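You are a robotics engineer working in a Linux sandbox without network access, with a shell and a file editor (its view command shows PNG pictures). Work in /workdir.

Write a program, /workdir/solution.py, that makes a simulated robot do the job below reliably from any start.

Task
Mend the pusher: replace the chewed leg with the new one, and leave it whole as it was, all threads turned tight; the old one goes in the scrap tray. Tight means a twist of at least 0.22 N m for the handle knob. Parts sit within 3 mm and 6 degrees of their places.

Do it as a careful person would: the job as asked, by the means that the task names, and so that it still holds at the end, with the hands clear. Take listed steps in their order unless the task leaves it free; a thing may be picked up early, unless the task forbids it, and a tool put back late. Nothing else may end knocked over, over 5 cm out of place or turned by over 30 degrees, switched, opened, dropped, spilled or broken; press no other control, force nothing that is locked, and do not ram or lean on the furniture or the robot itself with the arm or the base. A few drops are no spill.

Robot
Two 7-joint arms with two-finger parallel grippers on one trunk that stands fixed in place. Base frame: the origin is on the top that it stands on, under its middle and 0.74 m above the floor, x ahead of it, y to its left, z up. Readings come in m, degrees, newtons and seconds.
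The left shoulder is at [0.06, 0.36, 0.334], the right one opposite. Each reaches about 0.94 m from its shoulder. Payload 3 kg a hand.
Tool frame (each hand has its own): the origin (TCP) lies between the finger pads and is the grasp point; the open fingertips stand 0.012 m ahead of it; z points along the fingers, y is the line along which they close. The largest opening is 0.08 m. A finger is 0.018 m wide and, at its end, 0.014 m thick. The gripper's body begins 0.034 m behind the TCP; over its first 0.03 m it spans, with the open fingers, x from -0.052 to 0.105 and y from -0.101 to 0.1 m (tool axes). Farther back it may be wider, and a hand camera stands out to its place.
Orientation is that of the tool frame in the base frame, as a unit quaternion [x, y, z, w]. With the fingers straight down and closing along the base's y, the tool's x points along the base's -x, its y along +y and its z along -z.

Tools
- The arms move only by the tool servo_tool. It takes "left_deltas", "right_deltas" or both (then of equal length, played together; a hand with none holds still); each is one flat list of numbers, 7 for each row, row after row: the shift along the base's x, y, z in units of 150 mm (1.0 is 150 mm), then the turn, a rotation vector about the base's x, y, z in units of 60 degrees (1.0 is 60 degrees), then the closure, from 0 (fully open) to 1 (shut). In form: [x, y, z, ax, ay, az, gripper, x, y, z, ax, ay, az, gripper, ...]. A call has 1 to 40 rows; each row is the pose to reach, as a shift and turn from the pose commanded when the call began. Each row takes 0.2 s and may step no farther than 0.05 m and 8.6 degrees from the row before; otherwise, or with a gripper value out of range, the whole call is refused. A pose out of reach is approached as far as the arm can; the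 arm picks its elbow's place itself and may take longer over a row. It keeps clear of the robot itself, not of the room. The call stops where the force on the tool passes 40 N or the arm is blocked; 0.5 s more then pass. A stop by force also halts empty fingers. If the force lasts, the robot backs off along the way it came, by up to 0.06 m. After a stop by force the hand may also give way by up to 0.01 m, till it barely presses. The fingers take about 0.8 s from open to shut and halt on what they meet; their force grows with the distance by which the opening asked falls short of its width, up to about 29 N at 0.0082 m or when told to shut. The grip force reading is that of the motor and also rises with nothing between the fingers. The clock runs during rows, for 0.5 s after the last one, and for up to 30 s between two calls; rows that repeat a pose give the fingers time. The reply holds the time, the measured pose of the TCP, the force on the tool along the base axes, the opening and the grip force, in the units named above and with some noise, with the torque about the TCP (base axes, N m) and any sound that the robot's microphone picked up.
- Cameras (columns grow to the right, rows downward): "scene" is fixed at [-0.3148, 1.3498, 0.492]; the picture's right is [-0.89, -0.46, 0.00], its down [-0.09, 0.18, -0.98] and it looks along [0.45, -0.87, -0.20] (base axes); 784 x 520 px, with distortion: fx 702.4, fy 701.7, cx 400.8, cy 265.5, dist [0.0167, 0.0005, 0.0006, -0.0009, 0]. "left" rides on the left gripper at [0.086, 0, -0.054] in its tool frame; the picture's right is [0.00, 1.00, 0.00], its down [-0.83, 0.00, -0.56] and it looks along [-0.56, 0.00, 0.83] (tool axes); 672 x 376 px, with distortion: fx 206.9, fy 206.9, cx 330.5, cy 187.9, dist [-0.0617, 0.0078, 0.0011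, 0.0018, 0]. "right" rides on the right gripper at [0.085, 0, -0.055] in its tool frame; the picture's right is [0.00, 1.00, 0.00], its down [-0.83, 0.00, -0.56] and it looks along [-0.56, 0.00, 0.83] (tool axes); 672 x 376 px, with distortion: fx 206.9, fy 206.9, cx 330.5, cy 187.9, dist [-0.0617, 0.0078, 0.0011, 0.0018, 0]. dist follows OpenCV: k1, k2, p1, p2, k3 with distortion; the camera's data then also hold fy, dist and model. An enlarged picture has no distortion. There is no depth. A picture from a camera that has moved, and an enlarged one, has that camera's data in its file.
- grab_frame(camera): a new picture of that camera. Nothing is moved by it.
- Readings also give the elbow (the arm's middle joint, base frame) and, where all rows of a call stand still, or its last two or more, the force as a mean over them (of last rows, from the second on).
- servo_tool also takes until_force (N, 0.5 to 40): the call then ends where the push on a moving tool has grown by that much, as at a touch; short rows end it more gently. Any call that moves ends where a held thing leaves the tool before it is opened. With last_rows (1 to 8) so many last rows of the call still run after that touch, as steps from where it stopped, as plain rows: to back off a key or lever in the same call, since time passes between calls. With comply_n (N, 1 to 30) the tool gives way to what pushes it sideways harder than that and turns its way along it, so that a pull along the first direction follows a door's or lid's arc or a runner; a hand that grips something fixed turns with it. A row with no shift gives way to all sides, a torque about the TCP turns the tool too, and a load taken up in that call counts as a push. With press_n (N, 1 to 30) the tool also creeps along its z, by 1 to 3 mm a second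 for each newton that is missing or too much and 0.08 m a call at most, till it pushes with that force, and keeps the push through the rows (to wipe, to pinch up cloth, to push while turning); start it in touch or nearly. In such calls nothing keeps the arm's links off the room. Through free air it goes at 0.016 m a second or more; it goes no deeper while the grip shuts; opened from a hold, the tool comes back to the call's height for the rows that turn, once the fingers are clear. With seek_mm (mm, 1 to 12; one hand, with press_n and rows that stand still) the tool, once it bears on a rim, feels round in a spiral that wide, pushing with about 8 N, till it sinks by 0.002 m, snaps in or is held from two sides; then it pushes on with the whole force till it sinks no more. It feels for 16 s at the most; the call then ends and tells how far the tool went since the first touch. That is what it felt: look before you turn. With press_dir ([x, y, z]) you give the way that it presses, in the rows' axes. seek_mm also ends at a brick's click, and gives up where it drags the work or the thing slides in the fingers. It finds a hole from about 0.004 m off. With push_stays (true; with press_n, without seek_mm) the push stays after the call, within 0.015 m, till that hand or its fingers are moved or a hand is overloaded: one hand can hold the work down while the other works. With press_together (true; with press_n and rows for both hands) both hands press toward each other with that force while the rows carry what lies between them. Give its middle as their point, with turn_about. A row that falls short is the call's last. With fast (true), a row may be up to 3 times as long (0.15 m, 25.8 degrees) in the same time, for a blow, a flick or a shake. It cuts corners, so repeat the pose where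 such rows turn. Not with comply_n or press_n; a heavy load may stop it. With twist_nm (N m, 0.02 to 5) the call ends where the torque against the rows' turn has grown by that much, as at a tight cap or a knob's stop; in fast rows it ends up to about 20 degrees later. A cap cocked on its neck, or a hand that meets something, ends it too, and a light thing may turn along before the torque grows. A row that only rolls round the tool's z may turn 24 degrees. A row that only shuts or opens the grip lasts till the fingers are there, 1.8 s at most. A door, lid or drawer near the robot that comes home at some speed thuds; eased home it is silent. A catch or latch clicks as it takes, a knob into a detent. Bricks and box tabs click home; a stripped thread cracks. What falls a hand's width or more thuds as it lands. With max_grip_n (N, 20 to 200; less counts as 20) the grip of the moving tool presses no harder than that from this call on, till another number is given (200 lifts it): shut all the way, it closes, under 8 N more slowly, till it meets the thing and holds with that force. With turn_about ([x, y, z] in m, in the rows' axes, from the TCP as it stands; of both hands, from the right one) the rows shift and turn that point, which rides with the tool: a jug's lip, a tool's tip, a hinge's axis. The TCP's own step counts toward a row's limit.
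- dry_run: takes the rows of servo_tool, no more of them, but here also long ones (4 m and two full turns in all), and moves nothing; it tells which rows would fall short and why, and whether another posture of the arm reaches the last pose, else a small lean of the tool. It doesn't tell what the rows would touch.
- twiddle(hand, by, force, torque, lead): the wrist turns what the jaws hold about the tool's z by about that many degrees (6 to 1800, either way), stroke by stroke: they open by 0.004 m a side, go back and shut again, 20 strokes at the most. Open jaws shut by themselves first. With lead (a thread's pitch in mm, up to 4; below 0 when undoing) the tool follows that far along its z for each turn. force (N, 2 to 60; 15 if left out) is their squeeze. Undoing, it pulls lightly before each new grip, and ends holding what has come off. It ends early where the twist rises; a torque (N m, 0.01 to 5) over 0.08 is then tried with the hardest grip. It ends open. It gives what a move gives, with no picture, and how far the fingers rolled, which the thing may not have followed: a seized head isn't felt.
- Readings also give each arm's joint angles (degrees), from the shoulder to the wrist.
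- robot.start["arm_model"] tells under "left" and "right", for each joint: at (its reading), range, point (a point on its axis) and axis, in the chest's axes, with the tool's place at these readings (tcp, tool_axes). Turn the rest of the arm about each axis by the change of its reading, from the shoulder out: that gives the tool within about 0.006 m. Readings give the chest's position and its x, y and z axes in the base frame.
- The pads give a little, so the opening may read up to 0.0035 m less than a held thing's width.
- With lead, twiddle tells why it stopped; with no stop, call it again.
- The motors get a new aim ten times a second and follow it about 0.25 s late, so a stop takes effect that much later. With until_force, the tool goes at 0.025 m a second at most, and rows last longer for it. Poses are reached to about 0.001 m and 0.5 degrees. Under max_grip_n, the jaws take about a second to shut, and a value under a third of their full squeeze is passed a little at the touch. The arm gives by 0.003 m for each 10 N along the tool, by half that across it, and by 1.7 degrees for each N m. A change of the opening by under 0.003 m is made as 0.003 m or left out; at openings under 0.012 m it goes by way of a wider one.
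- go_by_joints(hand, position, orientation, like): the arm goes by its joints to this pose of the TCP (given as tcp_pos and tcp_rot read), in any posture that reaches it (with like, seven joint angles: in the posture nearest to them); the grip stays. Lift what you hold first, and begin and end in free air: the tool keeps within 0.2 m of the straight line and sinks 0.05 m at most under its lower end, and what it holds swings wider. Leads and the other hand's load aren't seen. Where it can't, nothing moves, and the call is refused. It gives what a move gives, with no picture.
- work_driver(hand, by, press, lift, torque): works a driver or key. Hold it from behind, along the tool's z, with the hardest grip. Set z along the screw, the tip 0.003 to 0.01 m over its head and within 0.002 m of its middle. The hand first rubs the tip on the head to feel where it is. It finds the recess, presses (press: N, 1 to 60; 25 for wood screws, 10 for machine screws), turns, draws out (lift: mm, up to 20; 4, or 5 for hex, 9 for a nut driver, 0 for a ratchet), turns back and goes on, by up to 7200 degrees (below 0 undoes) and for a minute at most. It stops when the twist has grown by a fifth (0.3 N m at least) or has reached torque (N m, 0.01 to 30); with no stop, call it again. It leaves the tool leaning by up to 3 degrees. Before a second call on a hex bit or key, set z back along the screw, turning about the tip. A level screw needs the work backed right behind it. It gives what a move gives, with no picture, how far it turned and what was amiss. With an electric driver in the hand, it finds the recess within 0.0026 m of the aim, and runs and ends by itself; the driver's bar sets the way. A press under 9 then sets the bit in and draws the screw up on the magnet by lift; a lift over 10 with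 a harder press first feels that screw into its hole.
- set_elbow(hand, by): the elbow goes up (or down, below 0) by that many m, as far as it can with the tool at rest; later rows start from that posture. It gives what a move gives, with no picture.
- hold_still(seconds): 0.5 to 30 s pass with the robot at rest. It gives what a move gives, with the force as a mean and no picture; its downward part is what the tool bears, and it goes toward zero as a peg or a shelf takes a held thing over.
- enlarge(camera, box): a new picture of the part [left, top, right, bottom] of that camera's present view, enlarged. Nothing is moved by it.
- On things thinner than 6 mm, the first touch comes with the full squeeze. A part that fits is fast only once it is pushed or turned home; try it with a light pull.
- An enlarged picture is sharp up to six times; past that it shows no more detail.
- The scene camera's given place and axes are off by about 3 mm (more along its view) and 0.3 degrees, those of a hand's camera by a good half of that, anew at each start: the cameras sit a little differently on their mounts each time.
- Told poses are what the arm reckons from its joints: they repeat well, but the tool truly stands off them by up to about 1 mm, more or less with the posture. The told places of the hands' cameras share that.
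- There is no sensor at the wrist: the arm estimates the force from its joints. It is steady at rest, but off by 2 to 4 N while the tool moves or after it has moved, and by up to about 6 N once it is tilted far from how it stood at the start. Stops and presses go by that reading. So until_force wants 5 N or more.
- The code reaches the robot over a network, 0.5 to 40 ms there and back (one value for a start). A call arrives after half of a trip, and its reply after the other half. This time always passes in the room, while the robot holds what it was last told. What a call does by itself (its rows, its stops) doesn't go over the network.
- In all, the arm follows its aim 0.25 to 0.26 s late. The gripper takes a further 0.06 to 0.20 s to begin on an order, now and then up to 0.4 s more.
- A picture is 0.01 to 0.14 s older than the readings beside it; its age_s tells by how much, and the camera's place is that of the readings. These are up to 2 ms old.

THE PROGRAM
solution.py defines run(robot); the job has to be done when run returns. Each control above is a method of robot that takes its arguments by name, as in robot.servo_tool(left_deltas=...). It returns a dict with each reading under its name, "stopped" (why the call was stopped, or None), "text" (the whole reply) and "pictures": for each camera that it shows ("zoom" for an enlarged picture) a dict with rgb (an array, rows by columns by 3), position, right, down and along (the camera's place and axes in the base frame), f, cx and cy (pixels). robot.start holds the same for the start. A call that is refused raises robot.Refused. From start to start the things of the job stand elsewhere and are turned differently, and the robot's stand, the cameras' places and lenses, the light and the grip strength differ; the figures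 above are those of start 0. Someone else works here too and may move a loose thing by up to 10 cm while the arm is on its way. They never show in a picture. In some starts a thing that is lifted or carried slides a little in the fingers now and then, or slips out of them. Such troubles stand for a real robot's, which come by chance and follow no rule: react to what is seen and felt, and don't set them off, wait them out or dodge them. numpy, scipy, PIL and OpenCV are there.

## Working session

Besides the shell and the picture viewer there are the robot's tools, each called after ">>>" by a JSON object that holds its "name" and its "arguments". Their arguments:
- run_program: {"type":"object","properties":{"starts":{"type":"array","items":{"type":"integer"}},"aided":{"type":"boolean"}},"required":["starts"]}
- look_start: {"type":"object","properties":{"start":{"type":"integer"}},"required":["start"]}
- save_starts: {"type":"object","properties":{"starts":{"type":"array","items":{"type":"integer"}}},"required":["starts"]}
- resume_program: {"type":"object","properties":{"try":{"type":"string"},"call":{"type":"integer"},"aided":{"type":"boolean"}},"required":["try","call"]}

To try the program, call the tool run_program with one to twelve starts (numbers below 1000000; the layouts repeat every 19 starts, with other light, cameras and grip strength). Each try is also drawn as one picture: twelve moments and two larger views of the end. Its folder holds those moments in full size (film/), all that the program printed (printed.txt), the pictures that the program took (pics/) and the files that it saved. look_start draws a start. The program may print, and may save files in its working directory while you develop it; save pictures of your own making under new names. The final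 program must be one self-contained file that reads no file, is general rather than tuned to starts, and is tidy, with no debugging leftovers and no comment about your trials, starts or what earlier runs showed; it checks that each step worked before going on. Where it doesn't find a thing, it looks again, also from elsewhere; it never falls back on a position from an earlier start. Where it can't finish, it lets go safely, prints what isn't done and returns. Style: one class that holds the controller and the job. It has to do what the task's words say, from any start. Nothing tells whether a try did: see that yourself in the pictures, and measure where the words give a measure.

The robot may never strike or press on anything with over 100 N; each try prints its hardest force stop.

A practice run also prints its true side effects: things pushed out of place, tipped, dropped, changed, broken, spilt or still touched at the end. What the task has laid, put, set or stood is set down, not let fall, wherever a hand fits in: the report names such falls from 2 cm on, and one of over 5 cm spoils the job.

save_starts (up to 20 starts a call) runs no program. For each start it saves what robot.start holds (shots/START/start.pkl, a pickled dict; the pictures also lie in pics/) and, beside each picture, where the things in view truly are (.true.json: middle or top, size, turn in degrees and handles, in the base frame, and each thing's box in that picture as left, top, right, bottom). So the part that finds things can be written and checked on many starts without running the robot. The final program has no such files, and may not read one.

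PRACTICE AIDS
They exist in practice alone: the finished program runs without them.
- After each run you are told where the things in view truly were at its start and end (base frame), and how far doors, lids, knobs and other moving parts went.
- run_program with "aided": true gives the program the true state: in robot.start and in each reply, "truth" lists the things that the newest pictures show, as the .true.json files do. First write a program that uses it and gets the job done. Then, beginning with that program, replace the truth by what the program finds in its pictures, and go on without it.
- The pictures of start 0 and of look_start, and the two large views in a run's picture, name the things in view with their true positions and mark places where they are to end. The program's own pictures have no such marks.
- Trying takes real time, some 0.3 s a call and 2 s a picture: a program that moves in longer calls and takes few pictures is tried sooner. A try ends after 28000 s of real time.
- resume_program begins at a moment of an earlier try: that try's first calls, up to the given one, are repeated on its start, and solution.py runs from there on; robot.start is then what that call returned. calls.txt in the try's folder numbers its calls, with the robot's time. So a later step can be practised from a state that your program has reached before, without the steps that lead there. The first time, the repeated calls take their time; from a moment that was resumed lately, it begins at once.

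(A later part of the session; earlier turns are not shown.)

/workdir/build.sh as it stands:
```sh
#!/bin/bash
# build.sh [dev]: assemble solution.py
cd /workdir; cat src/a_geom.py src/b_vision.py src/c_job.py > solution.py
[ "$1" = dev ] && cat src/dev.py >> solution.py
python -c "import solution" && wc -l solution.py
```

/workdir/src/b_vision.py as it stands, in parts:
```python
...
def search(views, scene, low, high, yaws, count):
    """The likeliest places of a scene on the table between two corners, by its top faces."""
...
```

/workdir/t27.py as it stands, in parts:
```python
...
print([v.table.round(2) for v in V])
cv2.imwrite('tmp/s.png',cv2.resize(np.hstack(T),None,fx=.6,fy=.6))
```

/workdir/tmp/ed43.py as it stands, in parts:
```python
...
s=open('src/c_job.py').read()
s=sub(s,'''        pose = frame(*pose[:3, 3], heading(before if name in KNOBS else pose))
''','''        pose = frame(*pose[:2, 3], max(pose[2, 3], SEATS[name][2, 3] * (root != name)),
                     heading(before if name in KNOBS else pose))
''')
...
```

>>> {"name": "run_program", "arguments": {"starts": [100,101,102,103,104,105,106,107,108,109]}}

```text
start 100: the program ran to its end; ended at 941 s after 667 calls; force stops 0; side effects: none; picture: runs/044_start100/film.png
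truly, at the start (base frame, m): pusher sole middle [0.317, 0.103, 0.039], turned -161.0 degrees; leg middle [0.171, -0.181, 0.022], turned -176.0 degrees; leg middle [0.323, 0.086, 0.022], turned 19.0 degrees; riser middle [0.317, 0.103, 0.041], turned -161.0 degrees; pusher handle middle [0.317, 0.103, 0.092], turned -161.0 degrees; handle knob middle [0.409, 0.135, 0.076], turned -161.0 degrees; handle knob middle [0.224, 0.071, 0.076], turned -161.0 degrees; chewed leg middle [0.311, 0.12, 0.022], turned -161.0 degrees; scrap top [0.455, -0.17, 0.004], turned -90.0 degrees; clamp knob middle [0.45, 0.402, 0.013], turned -70.0 degrees; pusher leaflet middle [0.614, 0.093, 0.133], turned -89.0 degrees; feather middle [0.358, 0.418, 0.008], turned -90.0 degrees; clamp knob middle [0.45, 0.477, 0.013], turned -90.0 degrees; feather middle [0.359, 0.466, 0.008], turned -93.0 degrees; scrap tray middle [0.455, -0.17, 0.015], turned -90.0 degrees; feather middle [0.275, 0.417, 0.008], turned -88.0 degrees
truly, at the end (base frame, m): pusher sole middle [0.317, 0.104, 0.039], turned -159.0 degrees; leg middle [0.31, 0.121, 0.022], turned -159.0 degrees; leg middle [0.323, 0.088, 0.022], turned 21.0 degrees; riser middle [0.316, 0.104, 0.041], turned -159.0 degrees; pusher handle middle [0.317, 0.105, 0.092], turned -159.0 degrees; handle knob middle [0.409, 0.141, 0.076], turned 53.0 degrees; handle knob middle [0.226, 0.068, 0.076], turned -93.0 degrees; chewed leg middle [0.457, -0.17, 0.026], turned -90.0 degrees; scrap top [0.455, -0.17, 0.004], turned -90.0 degrees; feather middle [0.276, 0.607, 0.008], turned -93.0 degrees; feather middle [0.358, 0.605, 0.008], turned -88.0 degrees
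Trying to fit the new leg: the new leg is not where it was
Trying to fit the new leg: the new leg is not where it was
Trying to fit the handle: the handle slipped out of the fingers
The pusher is mended.

start 101: the program ran to its end; ended at 910 s after 652 calls; force stops 0; side effects: none; picture: runs/044_start101/film.png
truly, at the start (base frame, m): pusher sole middle [0.425, 0.211, 0.039], turned -120.0 degrees; leg middle [0.307, -0.243, 0.022], turned -87.0 degrees; leg middle [0.44, 0.203, 0.022], turned 60.0 degrees; riser middle [0.425, 0.211, 0.041], turned -120.0 degrees; pusher handle middle [0.425, 0.211, 0.092], turned -120.0 degrees; handle knob middle [0.473, 0.296, 0.076], turned -120.0 degrees; handle knob middle [0.376, 0.126, 0.076], turned -120.0 degrees; chewed leg middle [0.41, 0.22, 0.022], turned -120.0 degrees; scrap top [0.455, -0.12, 0.004], turned -90.0 degrees; pusher leaflet middle [0.624, 0.095, 0.133], turned -89.0 degrees; clamp knob middle [0.45, 0.452, 0.013], turned -70.0 degrees; clamp knob middle [0.45, 0.527, 0.013], turned -90.0 degrees; scrap tray middle [0.455, -0.12, 0.015], turned -90.0 degrees; spacer middle [0.445, 0.595, 0.014], turned -90.0 degrees; feather middle [0.358, 0.468, 0.008], turned -90.0 degrees; feather middle [0.359, 0.516, 0.008], turned -93.0 degrees
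truly, at the end (base frame, m): pusher sole middle [0.43, 0.208, 0.039], turned -118.0 degrees; leg middle [0.414, 0.216, 0.022], turned -118.0 degrees; riser middle [0.43, 0.208, 0.041], turned -118.0 degrees; pusher handle middle [0.43, 0.207, 0.092], turned -118.0 degrees; handle knob middle [0.476, 0.295, 0.076], turned 97.0 degrees; handle knob middle [0.383, 0.122, 0.076], turned 132.0 degrees; chewed leg middle [0.456, -0.12, 0.026], turned -90.0 degrees; scrap top [0.455, -0.12, 0.004], turned -90.0 degrees
The pusher is mended.

start 102: the program ran to its end; ended at 884 s after 636 calls; force stops 0; side effects: none; picture: runs/044_start102/film.png
truly, at the start (base frame, m): pusher sole middle [0.243, -0.064, 0.039], turned -124.0 degrees; leg middle [0.368, -0.287, 0.022], turned -142.0 degrees; leg middle [0.257, -0.074, 0.022], turned 56.0 degrees; riser middle [0.243, -0.064, 0.041], turned -124.0 degrees; pusher handle middle [0.243, -0.064, 0.092], turned -124.0 degrees; handle knob middle [0.297, 0.016, 0.076], turned -124.0 degrees; handle knob middle [0.187, -0.145, 0.076], turned -124.0 degrees; chewed leg middle [0.228, -0.054, 0.022], turned -124.0 degrees; scrap top [0.452, -0.008, 0.004], turned 88.0 degrees; pusher leaflet middle [0.624, 0.04, 0.133], turned -89.0 degrees; scrap tray middle [0.452, -0.008, 0.015], turned 88.0 degrees
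truly, at the end (base frame, m): pusher sole middle [0.248, -0.069, 0.039], turned -120.0 degrees; leg middle [0.232, -0.06, 0.022], turned -120.0 degrees; leg middle [0.263, -0.079, 0.022], turned 60.0 degrees; riser middle [0.248, -0.07, 0.041], turned -120.0 degrees; pusher handle middle [0.247, -0.07, 0.092], turned -120.0 degrees; handle knob middle [0.296, 0.016, 0.076], turned 126.0 degrees; handle knob middle [0.198, -0.153, 0.076], turned 96.0 degrees; chewed leg middle [0.453, -0.008, 0.026], turned -91.0 degrees; scrap top [0.452, -0.008, 0.004], turned 88.0 degrees
The pusher is mended.

start 103: the program ran to its end; ended at 1152 s after 799 calls; force stops 0; side effects: none; picture: runs/044_start103/film.png
truly, at the start (base frame, m): pusher sole middle [0.336, 0.096, 0.039], turned -52.0 degrees; leg middle [0.275, -0.233, 0.022], turned -96.0 degrees; leg middle [0.35, 0.107, 0.022], turned 128.0 degrees; riser middle [0.336, 0.096, 0.041], turned -52.0 degrees; pusher handle middle [0.336, 0.096, 0.092], turned -52.0 degrees; handle knob middle [0.275, 0.172, 0.076], turned -52.0 degrees; handle knob middle [0.397, 0.019, 0.076], turned -52.0 degrees; chewed leg middle [0.322, 0.085, 0.022], turned -52.0 degrees; scrap top [0.405, -0.22, 0.004], turned -90.0 degrees; pusher leaflet middle [0.566, 0.002, 0.133], turned -88.0 degrees; scrap tray middle [0.405, -0.22, 0.015], turned -90.0 degrees; clamp knob middle [0.4, 0.427, 0.013], turned -90.0 degrees; spacer middle [0.395, 0.495, 0.014], turned -90.0 degrees; feather middle [0.308, 0.368, 0.008], turned -90.0 degrees; feather middle [0.309, 0.416, 0.008], turned -93.0 degrees; spacer middle [0.395, 0.555, 0.014], turned -90.0 degrees
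truly, at the end (base frame, m): pusher sole middle [0.335, 0.096, 0.039], turned -52.0 degrees; leg middle [0.322, 0.086, 0.022], turned -52.0 degrees; leg middle [0.35, 0.108, 0.022], turned 128.0 degrees; riser middle [0.336, 0.097, 0.041], turned -51.0 degrees; pusher handle middle [0.335, 0.097, 0.092], turned -52.0 degrees; handle knob middle [0.274, 0.173, 0.076], turned -178.0 degrees; handle knob middle [0.397, 0.02, 0.076], turned 28.0 degrees; chewed leg middle [0.407, -0.22, 0.026], turned -90.0 degrees; scrap top [0.405, -0.22, 0.004], turned -90.0 degrees; feather board leaflet middle [0.594, 0.72, 0.133], turned -90.0 degrees
Trying to fit the riser: the riser slipped out of the fingers
Trying to fit the riser: the fingers landed on the riser
Trying to fit the handle: the sole is out of sight
Trying to fit the handle: the handle did not come to stand
The pusher is mended.

start 104: the program ran to its end; ended at 966 s after 674 calls; force stops 0; side effects: none; picture: runs/044_start104/film.png
truly, at the start (base frame, m): pusher sole middle [0.13, -0.163, 0.039], turned -68.0 degrees; leg middle [0.274, -0.21, 0.022], turned 101.0 degrees; leg middle [0.147, -0.157, 0.022], turned 112.0 degrees; riser middle [0.13, -0.163, 0.041], turned -68.0 degrees; pusher handle middle [0.13, -0.163, 0.092], turned -68.0 degrees; handle knob middle [0.093, -0.073, 0.076], turned -68.0 degrees; handle knob middle [0.168, -0.255, 0.076], turned -68.0 degrees; chewed leg middle [0.114, -0.17, 0.022], turned -68.0 degrees; scrap top [0.282, 0.029, 0.004], turned 172.0 degrees; pusher leaflet middle [0.534, 0.1, 0.133], turned -90.0 degrees; scrap tray middle [0.282, 0.029, 0.015], turned 172.0 degrees
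truly, at the end (base frame, m): pusher sole middle [0.129, -0.164, 0.039], turned -67.0 degrees; leg middle [0.113, -0.171, 0.022], turned -67.0 degrees; leg middle [0.145, -0.158, 0.022], turned 113.0 degrees; riser middle [0.13, -0.164, 0.041], turned -67.0 degrees; pusher handle middle [0.129, -0.164, 0.092], turned -67.0 degrees; handle knob middle [0.091, -0.074, 0.076], turned 150.0 degrees; handle knob middle [0.166, -0.255, 0.076], turned -152.0 degrees; chewed leg middle [0.282, 0.028, 0.026], turned -7.0 degrees; scrap top [0.282, 0.03, 0.004], turned 173.0 degrees; feather board leaflet middle [0.543, 0.82, 0.133], turned -90.0 degrees; spacer middle [0.345, 0.655, 0.014], turned -90.0 degrees; spacer middle [0.345, 0.595, 0.014], turned -90.0 degrees
The pusher is mended.

start 105: the program ran to its end; ended at 919 s after 646 calls; force stops 0; side effects: none; picture: runs/044_start105/film.png
truly, at the start (base frame, m): pusher sole middle [0.227, 0.073, 0.039], turned -117.0 degrees; leg middle [0.193, -0.094, 0.022], turned 173.0 degrees; leg middle [0.243, 0.065, 0.022], turned 63.0 degrees; riser middle [0.227, 0.073, 0.041], turned -117.0 degrees; pusher handle middle [0.227, 0.073, 0.092], turned -117.0 degrees; handle knob middle [0.272, 0.16, 0.076], turned -117.0 degrees; handle knob middle [0.182, -0.015, 0.076], turned -117.0 degrees; chewed leg middle [0.212, 0.081, 0.022], turned -117.0 degrees; scrap top [0.301, -0.27, 0.004], turned -166.0 degrees; pusher leaflet middle [0.562, 0.125, 0.133], turned -94.0 degrees; scrap tray middle [0.301, -0.27, 0.015], turned -166.0 degrees; clamp knob middle [0.45, 0.402, 0.013], turned -70.0 degrees; clamp knob middle [0.45, 0.477, 0.013], turned -90.0 degrees; feather middle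 [0.358, 0.418, 0.008], turned -90.0 degrees; spacer middle [0.445, 0.545, 0.014], turned -90.0 degrees
truly, at the end (base frame, m): pusher sole middle [0.234, 0.074, 0.039], turned -111.0 degrees; leg middle [0.217, 0.08, 0.022], turned -111.0 degrees; leg middle [0.25, 0.067, 0.022], turned 69.0 degrees; riser middle [0.235, 0.074, 0.041], turned -111.0 degrees; pusher handle middle [0.234, 0.074, 0.092], turned -111.0 degrees; handle knob middle [0.268, 0.166, 0.076], turned 135.0 degrees; handle knob middle [0.2, -0.017, 0.076], turned 109.0 degrees; chewed leg middle [0.3, -0.269, 0.026], turned -167.0 degrees; scrap top [0.301, -0.27, 0.004], turned -166.0 degrees; feather middle [0.276, 0.607, 0.008], turned -93.0 degrees; feather middle [0.358, 0.605, 0.008], turned -88.0 degrees
The pusher is mended.

start 106: the program ran to its end; ended at 931 s after 668 calls; force stops 0; side effects: none; picture: runs/044_start106/film.png
truly, at the start (base frame, m): pusher sole middle [0.217, 0.07, 0.039], turned -164.0 degrees; leg middle [0.23, -0.182, 0.022], turned -37.0 degrees; leg middle [0.222, 0.053, 0.022], turned 16.0 degrees; riser middle [0.217, 0.07, 0.041], turned -164.0 degrees; pusher handle middle [0.217, 0.07, 0.092], turned -164.0 degrees; handle knob middle [0.311, 0.096, 0.076], turned -164.0 degrees; handle knob middle [0.122, 0.043, 0.076], turned -164.0 degrees; chewed leg middle [0.213, 0.087, 0.022], turned -164.0 degrees; scrap top [0.405, -0.17, 0.004], turned -90.0 degrees; pusher leaflet middle [0.568, 0.023, 0.133], turned -92.0 degrees; scrap tray middle [0.405, -0.17, 0.015], turned -90.0 degrees; clamp knob middle [0.4, 0.402, 0.013], turned -70.0 degrees; clamp knob middle [0.4, 0.477, 0.013], turned -90.0 degrees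; spacer middle [0.395, 0.545, 0.014], turned -90.0 degrees; feather middle [0.308, 0.418, 0.008], turned -90.0 degrees; feather middle [0.309, 0.466, 0.008], turned -93.0 degrees
truly, at the end (base frame, m): pusher sole middle [0.216, 0.07, 0.039], turned -165.0 degrees; leg middle [0.211, 0.087, 0.022], turned -165.0 degrees; leg middle [0.221, 0.053, 0.022], turned 15.0 degrees; riser middle [0.217, 0.07, 0.041], turned -165.0 degrees; pusher handle middle [0.216, 0.07, 0.092], turned -165.0 degrees; handle knob middle [0.31, 0.097, 0.076], turned 120.0 degrees; handle knob middle [0.122, 0.044, 0.076], turned 50.0 degrees; chewed leg middle [0.397, -0.169, 0.026], turned -90.0 degrees; scrap top [0.405, -0.17, 0.004], turned -90.0 degrees; feather middle [0.308, 0.605, 0.008], turned -88.0 degrees; feather middle [0.226, 0.607, 0.008], turned -93.0 degrees; feather board leaflet middle [0.594, 0.77, 0.133], turned -90.0 degrees; spacer middle [0.395, 0.605, 0.014], turned -90.0 degrees
The pusher is mended.

start 107: the program ran to its end; ended at 926 s after 650 calls; force stops 0; side effects: none; picture: runs/044_start107/film.png
truly, at the start (base frame, m): pusher sole middle [0.253, 0.115, 0.039], turned -150.0 degrees; leg middle [0.283, -0.266, 0.022], turned 170.0 degrees; leg middle [0.262, 0.1, 0.022], turned 30.0 degrees; riser middle [0.253, 0.115, 0.041], turned -150.0 degrees; pusher handle middle [0.253, 0.115, 0.092], turned -150.0 degrees; handle knob middle [0.337, 0.164, 0.076], turned -150.0 degrees; handle knob middle [0.168, 0.066, 0.076], turned -150.0 degrees; chewed leg middle [0.244, 0.131, 0.022], turned -150.0 degrees; scrap top [0.271, -0.133, 0.004], turned 4.0 degrees; pusher leaflet middle [0.545, -0.018, 0.133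], turned -89.0 degrees; clamp knob middle [0.4, 0.427, 0.013], turned -90.0 degrees; clamp knob middle [0.4, 0.352, 0.013], turned -70.0 degrees; spacer middle [0.395, 0.495, 0.014], turned -90.0 degrees; spacer middle [0.395, 0.555, 0.014], turned -90.0 degrees; feather middle [0.309, 0.416, 0.008], turned -93.0 degrees; feather middle [0.308, 0.461, 0.008], turned -89.0 degrees
truly, at the end (base frame, m): pusher sole middle [0.264, 0.11, 0.039], turned -146.0 degrees; leg middle [0.254, 0.125, 0.022], turned -146.0 degrees; leg middle [0.274, 0.095, 0.022], turned 34.0 degrees; riser middle [0.264, 0.11, 0.041], turned -146.0 degrees; pusher handle middle [0.264, 0.11, 0.092], turned -146.0 degrees; handle knob middle [0.345, 0.166, 0.076], turned 97.0 degrees; handle knob middle [0.183, 0.056, 0.076], turned 74.0 degrees; chewed leg middle [0.27, -0.133, 0.026], turned -177.0 degrees; scrap top [0.271, -0.133, 0.004], turned 4.0 degrees; feather board leaflet middle [0.594, 0.72, 0.133], turned -90.0 degrees
The pusher is mended.

start 108: the program ran to its end; ended at 628 s after 470 calls; force stops 6, the hardest at 44 N; side effects: none; picture: runs/044_start108/film.png
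truly, at the start (base frame, m): pusher sole middle [0.363, 0.052, 0.039], turned -132.0 degrees; leg middle [0.129, -0.098, 0.022], turned 168.0 degrees; leg middle [0.377, 0.04, 0.022], turned 48.0 degrees; riser middle [0.363, 0.052, 0.041], turned -132.0 degrees; pusher handle middle [0.363, 0.052, 0.092], turned -132.0 degrees; handle knob middle [0.429, 0.124, 0.076], turned -132.0 degrees; handle knob middle [0.297, -0.022, 0.076], turned -132.0 degrees; chewed leg middle [0.35, 0.063, 0.022], turned -132.0 degrees; scrap top [0.32, -0.352, 0.004], turned 94.0 degrees; pusher leaflet middle [0.58, 0.022, 0.133], turned -90.0 degrees; clamp knob middle [0.4, 0.352, 0.013], turned -70.0 degrees; scrap tray middle [0.32, -0.352, 0.015], turned 94.0 degrees; clamp knob middle [0.4, 0.427, 0.013], turned -90.0 degrees; feather middle [0.308, 0.368, 0.008], turned -90.0 degrees
truly, at the end (base frame, m): pusher sole middle [0.384, -0.167, 0.059], turned -33.0 degrees; leg middle [0.372, -0.181, 0.041], turned -33.0 degrees; leg middle [0.392, -0.15, 0.042], turned 147.0 degrees; riser middle [0.38, -0.179, 0.075], turned -40.0 degrees; pusher handle middle [0.221, 0.142, 0.038], turned -83.0 degrees; handle knob middle [0.341, 0.241, 0.013], turned 121.0 degrees; handle knob middle [0.349, -0.143, 0.014], turned 174.0 degrees; chewed leg middle [0.322, -0.355, 0.026], turned -86.0 degrees; scrap top [0.32, -0.352, 0.004], turned 94.0 degrees; feather board leaflet middle [0.594, 0.72, 0.133], turned -90.0 degrees
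Trying to fit the riser: the riser slipped out of the fingers
Trying to fit the riser: the sole is out of sight
Trying to fit the riser: the right hand was stopped: stopped in row 16 (right hand): the force on the tool passed its limit at 40 N (the readings are from after the stop); the commanded pose is now the measured one
Trying to fit the riser: the right hand was stopped: stopped in row 7 (right hand): the force on the tool passed its limit at 40 N (the readings are from after the stop); the commanded pose is now the measured one
Trying to fit the riser: the right hand was stopped: stopped in row 7 (right hand): the force on the tool passed its limit at 42 N (the readings are from after the stop); the commanded pose is now the measured one
Trying to fit the riser: the right hand was stopped: stopped in row 7 (right hand): the force on the tool passed its limit at 40 N (the readings are from after the stop); the commanded pose is now the measured one
Trying to fit the riser: the right hand was stopped: stopped in row 7 (right hand): the force on the tool passed its limit at 44 N (the readings are from after the stop); the commanded pose is now the measured one
Trying to fit the riser: the right hand was stopped: stopped in row 7 (right hand): the force on the tool passed its limit at 40 N (the readings are from after the stop); the commanded pose is now the measured one
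Not done: fit the riser, fit the handle, fit the second knob, fit the first knob, put the pusher back in its place

start 109: the program ran to its end; ended at 960 s after 702 calls; force stops 0; side effects: none; picture: runs/044_start109/film.png
truly, at the start (base frame, m): pusher sole middle [0.291, 0.143, 0.039], turned -45.0 degrees; leg middle [0.122, -0.165, 0.022], turned -75.0 degrees; leg middle [0.304, 0.155, 0.022], turned 135.0 degrees; riser middle [0.291, 0.143, 0.041], turned -45.0 degrees; pusher handle middle [0.291, 0.143, 0.092], turned -45.0 degrees; handle knob middle [0.222, 0.211, 0.076], turned -45.0 degrees; handle knob middle [0.362, 0.073, 0.076], turned -45.0 degrees; chewed leg middle [0.279, 0.13, 0.022], turned -45.0 degrees; scrap top [0.405, -0.12, 0.004], turned -90.0 degrees; pusher leaflet middle [0.577, 0.134, 0.133], turned -90.0 degrees; clamp knob middle [0.4, 0.452, 0.013], turned -70.0 degrees; scrap tray middle [0.405, -0.12, 0.015], turned -90.0 degrees; clamp knob middle [0.4, 0.527, 0.013], turned -90.0 degrees; feather middle [0.308, 0.468, 0.008], turned -90.0 degrees; feather middle [0.309, 0.516, 0.008], turned -93.0 degrees; spacer middle [0.395, 0.595, 0.014], turned -90.0 degrees
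truly, at the end (base frame, m): pusher sole middle [0.292, 0.142, 0.039], turned -44.0 degrees; leg middle [0.28, 0.129, 0.022], turned -44.0 degrees; leg middle [0.304, 0.155, 0.022], turned 136.0 degrees; riser middle [0.292, 0.142, 0.041], turned -44.0 degrees; pusher handle middle [0.292, 0.142, 0.092], turned -44.0 degrees; handle knob middle [0.222, 0.211, 0.076], turned 70.0 degrees; handle knob middle [0.362, 0.074, 0.076], turned 177.0 degrees; chewed leg middle [0.407, -0.12, 0.026], turned 90.0 degrees; scrap top [0.405, -0.12, 0.004], turned -90.0 degrees; feather middle [0.308, 0.655, 0.008], turned -88.0 degrees; feather middle [0.226, 0.657, 0.008], turned -93.0 degrees; spacer middle [0.395, 0.655, 0.014], turned -90.0 degrees; feather middle [0.309, 0.609, 0.008], turned -92.0 degrees; feather middle [0.225, 0.609, 0.008], turned -90.0 degrees; feather board leaflet middle [0.594, 0.82, 0.133], turned -90.0 degrees; spacer middle [0.395, 0.595, 0.014], turned -90.0 degrees
Trying to fit the new leg: the new leg is not where it was
The pusher is mended.
```

View /workdir/runs/044_start108/film.png

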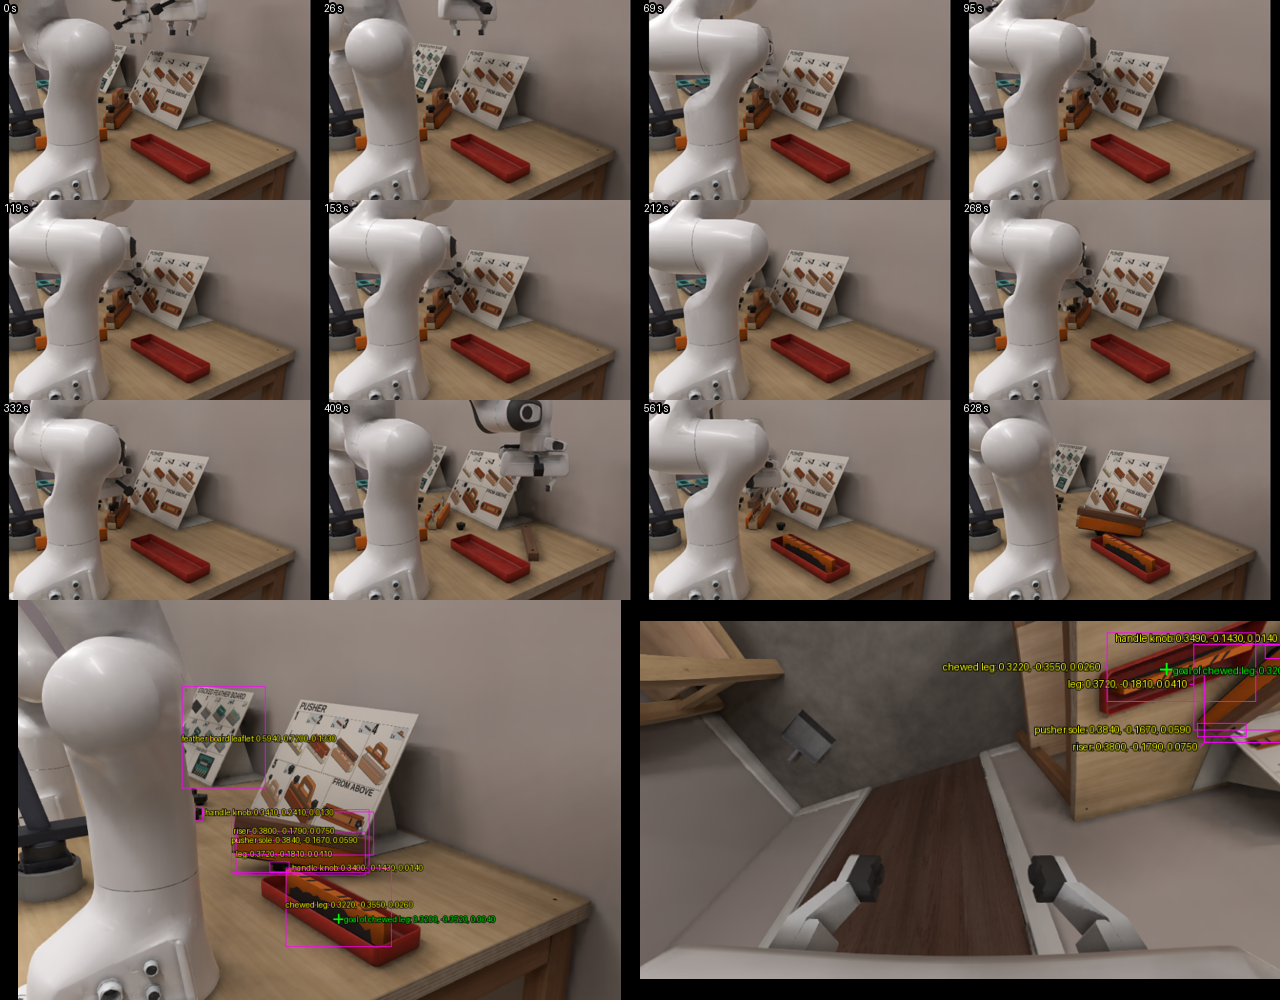

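```bash
cd /workdir; sed -n '345,470p' runs/044_start108/calls.txt | cut -c1-110 | grep -v dry_run | head -70; ls runs/044_start108/pics | tail -30 | tr '\n' ' '
```

```text
345 479.3 s servo_tool
346 480.8 s servo_tool
347 481.9 s servo_tool
348 482.8 s servo_tool
349 482.8 s grab_frame
352 484.6 s servo_tool
353 485.7 s servo_tool
354 486.8 s servo_tool
355 487.6 s servo_tool
357 491.1 s servo_tool
358 491.1 s grab_frame
360 495.1 s servo_tool
361 495.1 s grab_frame
363 498.9 s servo_tool
364 498.9 s grab_frame
367 508.0 s servo_tool
368 509.3 s servo_tool
369 511.8 s servo_tool
370 513.0 s servo_tool
371 514.3 s servo_tool
372 516.4 s servo_tool
375 520.6 s servo_tool
376 522.9 s servo_tool
377 524.5 s servo_tool
378 525.4 s servo_tool
379 526.3 s servo_tool
381 528.8 s servo_tool
382 528.9 s grab_frame
384 532.8 s servo_tool
385 532.8 s grab_frame
387 536.5 s servo_tool
388 536.5 s grab_frame
391 548.0 s servo_tool
392 549.8 s go_by_joints
393 549.8 s grab_frame
394 550.9 s servo_tool
395 552.6 s servo_tool
396 553.7 s servo_tool
397 554.6 s servo_tool
398 554.7 s grab_frame
401 558.9 s servo_tool
402 558.9 s grab_frame
404 560.6 s servo_tool
405 560.6 s grab_frame
406 561.4 s servo_tool
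407 563.1 s servo_tool
408 564.0 s servo_tool
410 565.6 s servo_tool
411 565.6 s grab_frame
413 567.8 s servo_tool
414 567.8 s grab_frame
415 568.6 s servo_tool
416 570.3 s servo_tool
417 571.3 s servo_tool
419 573.3 s servo_tool
420 573.3 s grab_frame
422 575.5 s servo_tool
423 575.5 s grab_frame
424 576.3 s servo_tool
425 578.4 s servo_tool
426 579.5 s servo_tool
428 581.6 s servo_tool
429 581.6 s grab_frame
430 583.0 s servo_tool
431 583.7 s servo_tool
434 588.8 s servo_tool
435 589.9 s servo_tool
436 590.8 s servo_tool
439 594.1 s servo_tool
440 595.2 s servo_tool
401_right.json 401_right.png 404_right.json 404_right.png 407_right.json 407_right.png 426_right.json 426_right.png 430_right.json 430_right.png 433_right.json 433_right.png 438_right.json 438_right.png 443_right.json 443_right.png 447_right.json 447_right.png 450_right.json 450_right.png 457_right.json 457_right.png 460_right.json 460_right.png 466_right.json 466_right.png 469_right.json 469_right.png 475_right.json 475_right.png 
```

```bash
cd /workdir && cat > tile.py <<'EOF'
# tile.py RUN first last [cols]: hand pictures by index range
import sys,glob,cv2,numpy as np
F=[f for f in sorted(glob.glob('runs/%s/pics/*.png'%sys.argv[1]),key=lambda f:int(f.split('/')[-1].split('_')[0])) if int(sys.argv[2])<=int(f.split('/')[-1].split('_')[0])<=int(sys.argv[3])]
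c=int(sys.argv[4]) if len(sys.argv)>4 else 4; T=[]
for f in F:
    im=cv2.imread(f)[:330,110:560].copy(); cv2.putText(im,f.split('/')[-1][:-4],(5,20),0,0.6,(0,255,255),1); T.append(im)
T+=[T[0]*0]*(-len(T)%c)
cv2.imwrite('tmp/s.png',np.vstack([np.hstack(T[i:i+c]) for i in range(0,len(T),c)]))
EOF
python tile.py 044_start108 395 475
```

```text
(no output)
```

View /workdir/tmp/s.png

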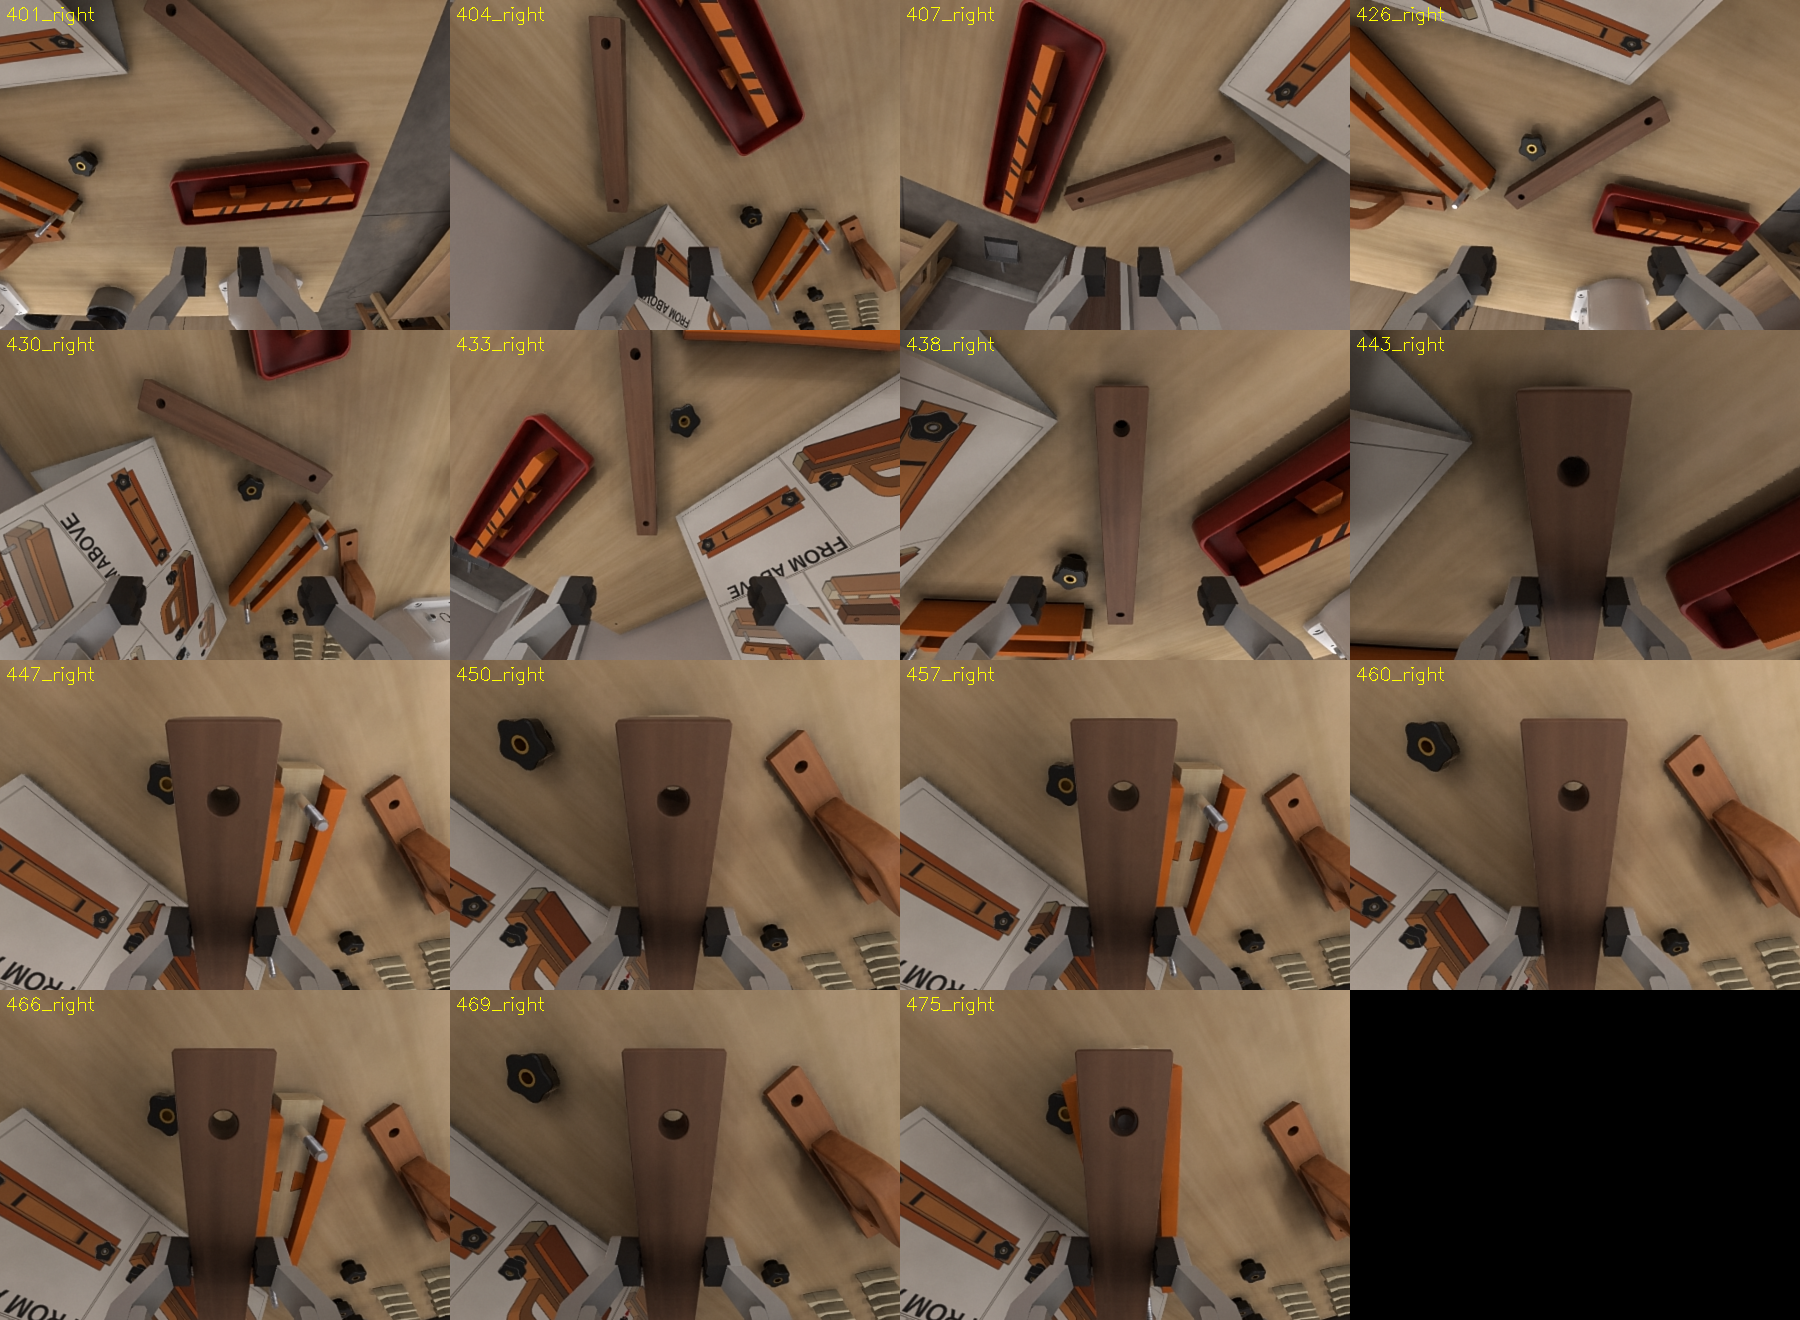

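```bash
cd /workdir && ./build.sh dev
```

```text
1866 solution.py
```

>>> {"name": "run_program", "arguments": {"starts": [108,103], "aided": true}}

```text
start 108: the program ran to its end; ended at 878 s after 638 calls; force stops 0; side effects: none; picture: runs/045_start108/film.png
truly, at the start (base frame, m): pusher sole middle [0.363, 0.052, 0.039], turned -132.0 degrees; leg middle [0.129, -0.098, 0.022], turned 168.0 degrees; leg middle [0.377, 0.04, 0.022], turned 48.0 degrees; riser middle [0.363, 0.052, 0.041], turned -132.0 degrees; pusher handle middle [0.363, 0.052, 0.092], turned -132.0 degrees; handle knob middle [0.429, 0.124, 0.076], turned -132.0 degrees; handle knob middle [0.297, -0.022, 0.076], turned -132.0 degrees; chewed leg middle [0.35, 0.063, 0.022], turned -132.0 degrees; scrap top [0.32, -0.352, 0.004], turned 94.0 degrees; pusher leaflet middle [0.58, 0.022, 0.133], turned -90.0 degrees; clamp knob middle [0.4, 0.352, 0.013], turned -70.0 degrees; scrap tray middle [0.32, -0.352, 0.015], turned 94.0 degrees; clamp knob middle [0.4, 0.427, 0.013], turned -90.0 degrees; feather middle [0.308, 0.368, 0.008], turned -90.0 degrees
truly, at the end (base frame, m): pusher sole middle [0.368, 0.049, 0.039], turned -128.0 degrees; leg middle [0.353, 0.06, 0.022], turned -128.0 degrees; leg middle [0.382, 0.038, 0.022], turned 52.0 degrees; riser middle [0.369, 0.049, 0.041], turned -128.0 degrees; pusher handle middle [0.368, 0.049, 0.092], turned -128.0 degrees; handle knob middle [0.428, 0.127, 0.076], turned 84.0 degrees; handle knob middle [0.308, -0.028, 0.076], turned 91.0 degrees; chewed leg middle [0.322, -0.354, 0.026], turned -86.0 degrees; scrap top [0.32, -0.352, 0.004], turned 94.0 degrees; feather board leaflet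 middle [0.594, 0.72, 0.133], turned -90.0 degrees
Trying to fit the new leg: the new leg is not where it was
The pusher is mended.

start 103: the program ran to its end; ended at 871 s after 625 calls; force stops 0; side effects: none; picture: runs/045_start103/film.png
truly, at the start (base frame, m): pusher sole middle [0.336, 0.096, 0.039], turned -52.0 degrees; leg middle [0.275, -0.233, 0.022], turned -96.0 degrees; leg middle [0.35, 0.107, 0.022], turned 128.0 degrees; riser middle [0.336, 0.096, 0.041], turned -52.0 degrees; pusher handle middle [0.336, 0.096, 0.092], turned -52.0 degrees; handle knob middle [0.275, 0.172, 0.076], turned -52.0 degrees; handle knob middle [0.397, 0.019, 0.076], turned -52.0 degrees; chewed leg middle [0.322, 0.085, 0.022], turned -52.0 degrees; scrap top [0.405, -0.22, 0.004], turned -90.0 degrees; pusher leaflet middle [0.566, 0.002, 0.133], turned -88.0 degrees; scrap tray middle [0.405, -0.22, 0.015], turned -90.0 degrees; clamp knob middle [0.4, 0.427, 0.013], turned -90.0 degrees; spacer middle [0.395, 0.495, 0.014], turned -90.0 degrees; feather middle [0.308, 0.368, 0.008], turned -90.0 degrees; feather middle [0.309, 0.416, 0.008], turned -93.0 degrees; spacer middle [0.395, 0.555, 0.014], turned -90.0 degrees
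truly, at the end (base frame, m): pusher sole middle [0.344, 0.102, 0.039], turned -47.0 degrees; leg middle [0.331, 0.09, 0.022], turned -47.0 degrees; leg middle [0.357, 0.115, 0.022], turned 133.0 degrees; riser middle [0.344, 0.102, 0.041], turned -46.0 degrees; pusher handle middle [0.344, 0.102, 0.092], turned -47.0 degrees; handle knob middle [0.276, 0.173, 0.076], turned -160.0 degrees; handle knob middle [0.412, 0.032, 0.076], turned 54.0 degrees; chewed leg middle [0.407, -0.22, 0.026], turned -90.0 degrees; scrap top [0.405, -0.22, 0.004], turned -90.0 degrees; feather board leaflet middle [0.594, 0.72, 0.133], turned -90.0 degrees
The pusher is mended.
```

```bash
cd /workdir && cat > solution.py <<'EOF'
import numpy as np
def run(robot):
    def show(r):
        print('tcp',r['right_tcp_pos'],r['right_tcp_rot'],r['right_finger_gap'],r['right_contact_force'])
        for t in robot.grab_frame(camera='right')['truth']+robot.grab_frame(camera='scene')['truth']:
            if t['name'] in('riser','pusher sole','leg'): print({k:v for k,v in t.items() if k not in('box','handles')})
    show(robot.start)
    r=robot.servo_tool(right_deltas=sum([[0,0,-0.003*i/0.15,0,0,0,1] for i in range(1,15)],[]),until_force=7)
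    print(r['stopped']); show(r)
EOF
```

```text
(no output)
```

>>> {"name": "resume_program", "arguments": {"try": "044_start108", "call": 406, "aided": true}}

```text
start 108: the program ran to its end; ended at 563 s after 5 calls; force stops 0; side effects: pb riser is still touched; picture: runs/046_start108/film.png
truly, at the start (base frame, m): pusher sole middle [0.363, 0.052, 0.039], turned -132.0 degrees; leg middle [0.129, -0.098, 0.022], turned 168.0 degrees; leg middle [0.377, 0.04, 0.022], turned 48.0 degrees; riser middle [0.363, 0.052, 0.041], turned -132.0 degrees; pusher handle middle [0.363, 0.052, 0.092], turned -132.0 degrees; handle knob middle [0.429, 0.124, 0.076], turned -132.0 degrees; handle knob middle [0.297, -0.022, 0.076], turned -132.0 degrees; chewed leg middle [0.35, 0.063, 0.022], turned -132.0 degrees; scrap top [0.32, -0.352, 0.004], turned 94.0 degrees; pusher leaflet middle [0.58, 0.022, 0.133], turned -90.0 degrees; clamp knob middle [0.4, 0.352, 0.013], turned -70.0 degrees; scrap tray middle [0.32, -0.352, 0.015], turned 94.0 degrees; clamp knob middle [0.4, 0.427, 0.013], turned -90.0 degrees; feather middle [0.308, 0.368, 0.008], turned -90.0 degrees
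truly, at the end (base frame, m): pusher sole middle [0.365, 0.05, 0.039], turned -128.0 degrees; leg middle [0.352, 0.061, 0.022], turned -128.0 degrees; leg middle [0.379, 0.039, 0.022], turned 52.0 degrees; riser middle [0.366, 0.049, 0.087], turned -129.0 degrees; pusher handle middle [0.221, 0.142, 0.038], turned -83.0 degrees; handle knob middle [0.341, 0.241, 0.013], turned 121.0 degrees; handle knob middle [0.38, -0.097, 0.013], turned 124.0 degrees; chewed leg middle [0.322, -0.355, 0.026], turned -86.0 degrees; scrap top [0.32, -0.352, 0.004], turned 94.0 degrees; pusher leaflet middle [0.58, 0.022, 0.133], turned -90.0 degrees; clamp knob middle [0.4, 0.352, 0.013], turned -70.0 degrees; feather middle [0.308, 0.368, 0.008], turned -90.0 degrees; feather middle [0.225, 0.367, 0.008], turned -88.0 degrees; scrap tray middle [0.32, -0.352, 0.015], turned 94.0 degrees; feather middle [0.309, 0.416, 0.008], turned -93.0 degrees; feather middle [0.226, 0.415, 0.008], turned -91.0 degrees
tcp [0.3438, 0.0225, 0.1149] [-0.43, 0.903, -0.001, 0.0] 0.0295 [-0.3, 0.3, -0.7]
{'name': 'pusher sole', 'centre': [0.365, 0.05, 0.039], 'size': [0.24, 0.032, 0.077], 'yaw': -128.0, 'tilt': 0, 'foot_top_z': [0.0, 0.077]}
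{'name': 'leg', 'centre': [0.352, 0.061, 0.022], 'size': [0.22, 0.023, 0.043], 'yaw': -128.0, 'tilt': 0, 'foot_top_z': [0.0, 0.043]}
{'name': 'leg', 'centre': [0.379, 0.039, 0.022], 'size': [0.22, 0.023, 0.043], 'yaw': 52.0, 'tilt': 0, 'foot_top_z': [0.0, 0.043]}
{'name': 'riser', 'centre': [0.366, 0.049, 0.099], 'size': [0.24, 0.03, 0.026], 'yaw': -129.0, 'tilt': 0, 'foot_top_z': [0.086, 0.112]}
{'name': 'pusher sole', 'centre': [0.365, 0.05, 0.039], 'size': [0.24, 0.032, 0.077], 'yaw': -128.0, 'tilt': 0, 'foot_top_z': [0.0, 0.077]}
{'name': 'leg', 'centre': [0.352, 0.061, 0.022], 'size': [0.22, 0.023, 0.043], 'yaw': -128.0, 'tilt': 0, 'foot_top_z': [0.0, 0.043]}
{'name': 'leg', 'centre': [0.379, 0.039, 0.022], 'size': [0.22, 0.023, 0.043], 'yaw': 52.0, 'tilt': 0, 'foot_top_z': [0.0, 0.043]}
{'name': 'riser', 'centre': [0.366, 0.049, 0.099], 'size': [0.24, 0.03, 0.026], 'yaw': -129.0, 'tilt': 0, 'foot_top_z': [0.086, 0.112]}
stopped in row 7 (right hand): the force on the tool changed by as much as was asked; the commanded pose now lies on the row's line, as far along as the tool got
tcp [0.3433, 0.0224, 0.1007] [-0.43, 0.903, -0.001, 0.0] 0.0295 [0.6, 0.5, 0.5]
{'name': 'pusher sole', 'centre': [0.365, 0.05, 0.039], 'size': [0.24, 0.032, 0.077], 'yaw': -128.0, 'tilt': 0, 'foot_top_z': [0.0, 0.077]}
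{'name': 'leg', 'centre': [0.352, 0.061, 0.022], 'size': [0.22, 0.023, 0.043], 'yaw': -128.0, 'tilt': 0, 'foot_top_z': [0.0, 0.043]}
{'name': 'leg', 'centre': [0.379, 0.039, 0.022], 'size': [0.22, 0.023, 0.043], 'yaw': 52.0, 'tilt': 0, 'foot_top_z': [0.0, 0.043]}
{'name': 'riser', 'centre': [0.366, 0.05, 0.087], 'size': [0.24, 0.03, 0.026], 'yaw': -129.0, 'tilt': 3, 'foot_top_z': [0.067, 0.106]}
{'name': 'pusher sole', 'centre': [0.365, 0.05, 0.039], 'size': [0.24, 0.032, 0.077], 'yaw': -128.0, 'tilt': 0, 'foot_top_z': [0.0, 0.077]}
{'name': 'leg', 'centre': [0.352, 0.061, 0.022], 'size': [0.22, 0.023, 0.043], 'yaw': -128.0, 'tilt': 0, 'foot_top_z': [0.0, 0.043]}
{'name': 'leg', 'centre': [0.379, 0.039, 0.022], 'size': [0.22, 0.023, 0.043], 'yaw': 52.0, 'tilt': 0, 'foot_top_z': [0.0, 0.043]}
{'name': 'riser', 'centre': [0.366, 0.049, 0.087], 'size': [0.24, 0.03, 0.026], 'yaw': -129.0, 'tilt': 3, 'foot_top_z': [0.067, 0.106]}
```

```bash
cd /workdir && cat > t30.py <<'EOF'
import glob,re,collections
C=collections.Counter(); bad=[]
for d in sorted(glob.glob('runs/0[34]*/log.txt')):
    L=open(d).read().split('\n'); i=0
    for i,l in enumerate(L):
        m=re.search(r'^\d+ \d+s( +)> insert (.*) [lr]$',l)
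        if m:
            lows=[]
            for k in L[i+1:]:
                q=re.match(r'\d+ \d+s( +)(.*)',k)
                if not q or len(q[1])<=len(m[1]): break
                if q[2].startswith('< lower'): lows.append(float(q[2].split()[2]))
            n=m[2].split()[-1]
            if lows:
                C[n,len(lows)]+=1
                if len(lows)>1 and n!='leg': bad.append('%s %s %s %s'%(d.split('/')[1],l.split()[0],n,[round(1000*x) for x in lows]))
print(sorted(C.items())); print('\n'.join(bad))
EOF
python t30.py; grep -n "insert riser" -A14 runs/045_start108/log.txt | cut -c1-140; cat runs/044_start108/pics/447_right.json
```

```text
[(('handle', 1), 40), (('handle', 2), 6), (('handle', 3), 9), (('handle', 4), 2), (('knob', 1), 102), (('knob', 2), 1), (('knob', 3), 1), (('leg', 1), 33), (('leg', 2), 12), (('leg', 3), 9), (('leg', 8), 1), (('riser', 1), 52), (('riser', 2), 3)]
031_start1 408 handle [22, 21, 22, 0]
031_start10 371 handle [23, 23, 2]
031_start12 388 handle [20, 23, -1]
035_start12 461 handle [22, 21, 22, -1]
035_start13 825 knob [3, 4, 0]
036_start10 568 handle [21, 0]
036_start3 405 riser [47, 0]
038_start37 785 handle [22, 0]
040_start1 680 handle [21, 22, -1]
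040_start14 368 riser [48, 0]
040_start15 375 handle [22, 21, 0]
040_start4 536 knob [6, 0]
041_start39 561 handle [19, -1]
041_start43 465 handle [3, 24, 0]
042_start44 494 handle [22, 2]
042_start48 546 riser [42, -2]
042_start48 577 handle [22, 22, 0]
042_start50 593 handle [20, 0]
042_start51 552 handle [23, 22, 0]
042_start58 668 handle [21, 21, -2]
043_start53 518 handle [22, 21, 0]
043_start58 850 handle [22, 0]
240:349 483s   > insert riser r
241-349 483s    > peek sole r
242-352 488s     fit riser/right n1 sup 0.91 d 0.9 -0.0 -0.8 | 0.0 -1.6 -0.0 err 0.7 -0.9 0.9 -0.0 tilt 2
243-352 488s     fit sole/None n1 sup 0.80 d 0.0 2.4 -0.2 | 0.0 0.0 -0.6 err 0.6 0.6 -0.6 -0.4 tilt 0
244-355 490s    fit riser/right n1 sup 0.92 d -0.1 0.1 0.2 | -0.0 0.2 0.0 err 0.6 -0.8 0.9 -0.4 tilt 1
245-358 494s     stop: stopped in row 6 (right hand): the force on the tool changed by as muc [0.3447 0.0231 0.0575] F [-0.8, -1.3, 1.0] Tz 
246-358 496s    < lower  0.0004 gap 0.0295 37.6 z 0.0575 q [ 51  20   2 142  -2  17   4]
247-361 498s   fit sole/None n1 sup 0.54 d 0.1 0.1 -0.4 | -0.0 -0.0 0.0 err 0.5 -0.7 -1.0 -0.4 tilt 0
248-361 498s   fit riser/sole n1 sup 0.83 d 0.1 0.5 -2.2 | -0.0 0.1 -0.2 err 1.4 0.4 -2.7 -0.6 tilt 0
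249-361 498s  > assemble handle r
250-362 498s   < choose handle sole right cost 0.9 goal [0.366 0.049] -129
251-362 498s   > pick handle r
252-365 501s    fit handle/None n1 sup 0.94 d -0.5 0.3 0.7 | 0.0 0.0 -0.6 err 0.4 -0.8 0.7 -0.2 tilt 0
253-368 505s    < close_in handle None gap 0.022 37.9 z 0.0671 q [ 57  22  12 137 -12  22 -17]
254-370 506s    fit handle/right n1 sup 0.92 d -0.8 0.2 -0.5 | -0.3 0.5 -0.2 err 0.9 -0.7 0.6 -0.3 tilt 0
{"position": [0.3168, -0.1077, 0.1835], "right": [-0.7859, 0.6183, -0.0023], "down": [0.5112, 0.652, 0.5601], "along": [0.3478, 0.4391, -0.8284], "f": 206.9, "cx": 330.5, "cy": 187.9, "fy": 206.9, "dist": [-0.0617, 0.0078, 0.0011, 0.0018, 0], "model": "radial", "age_s": 0.129}
```

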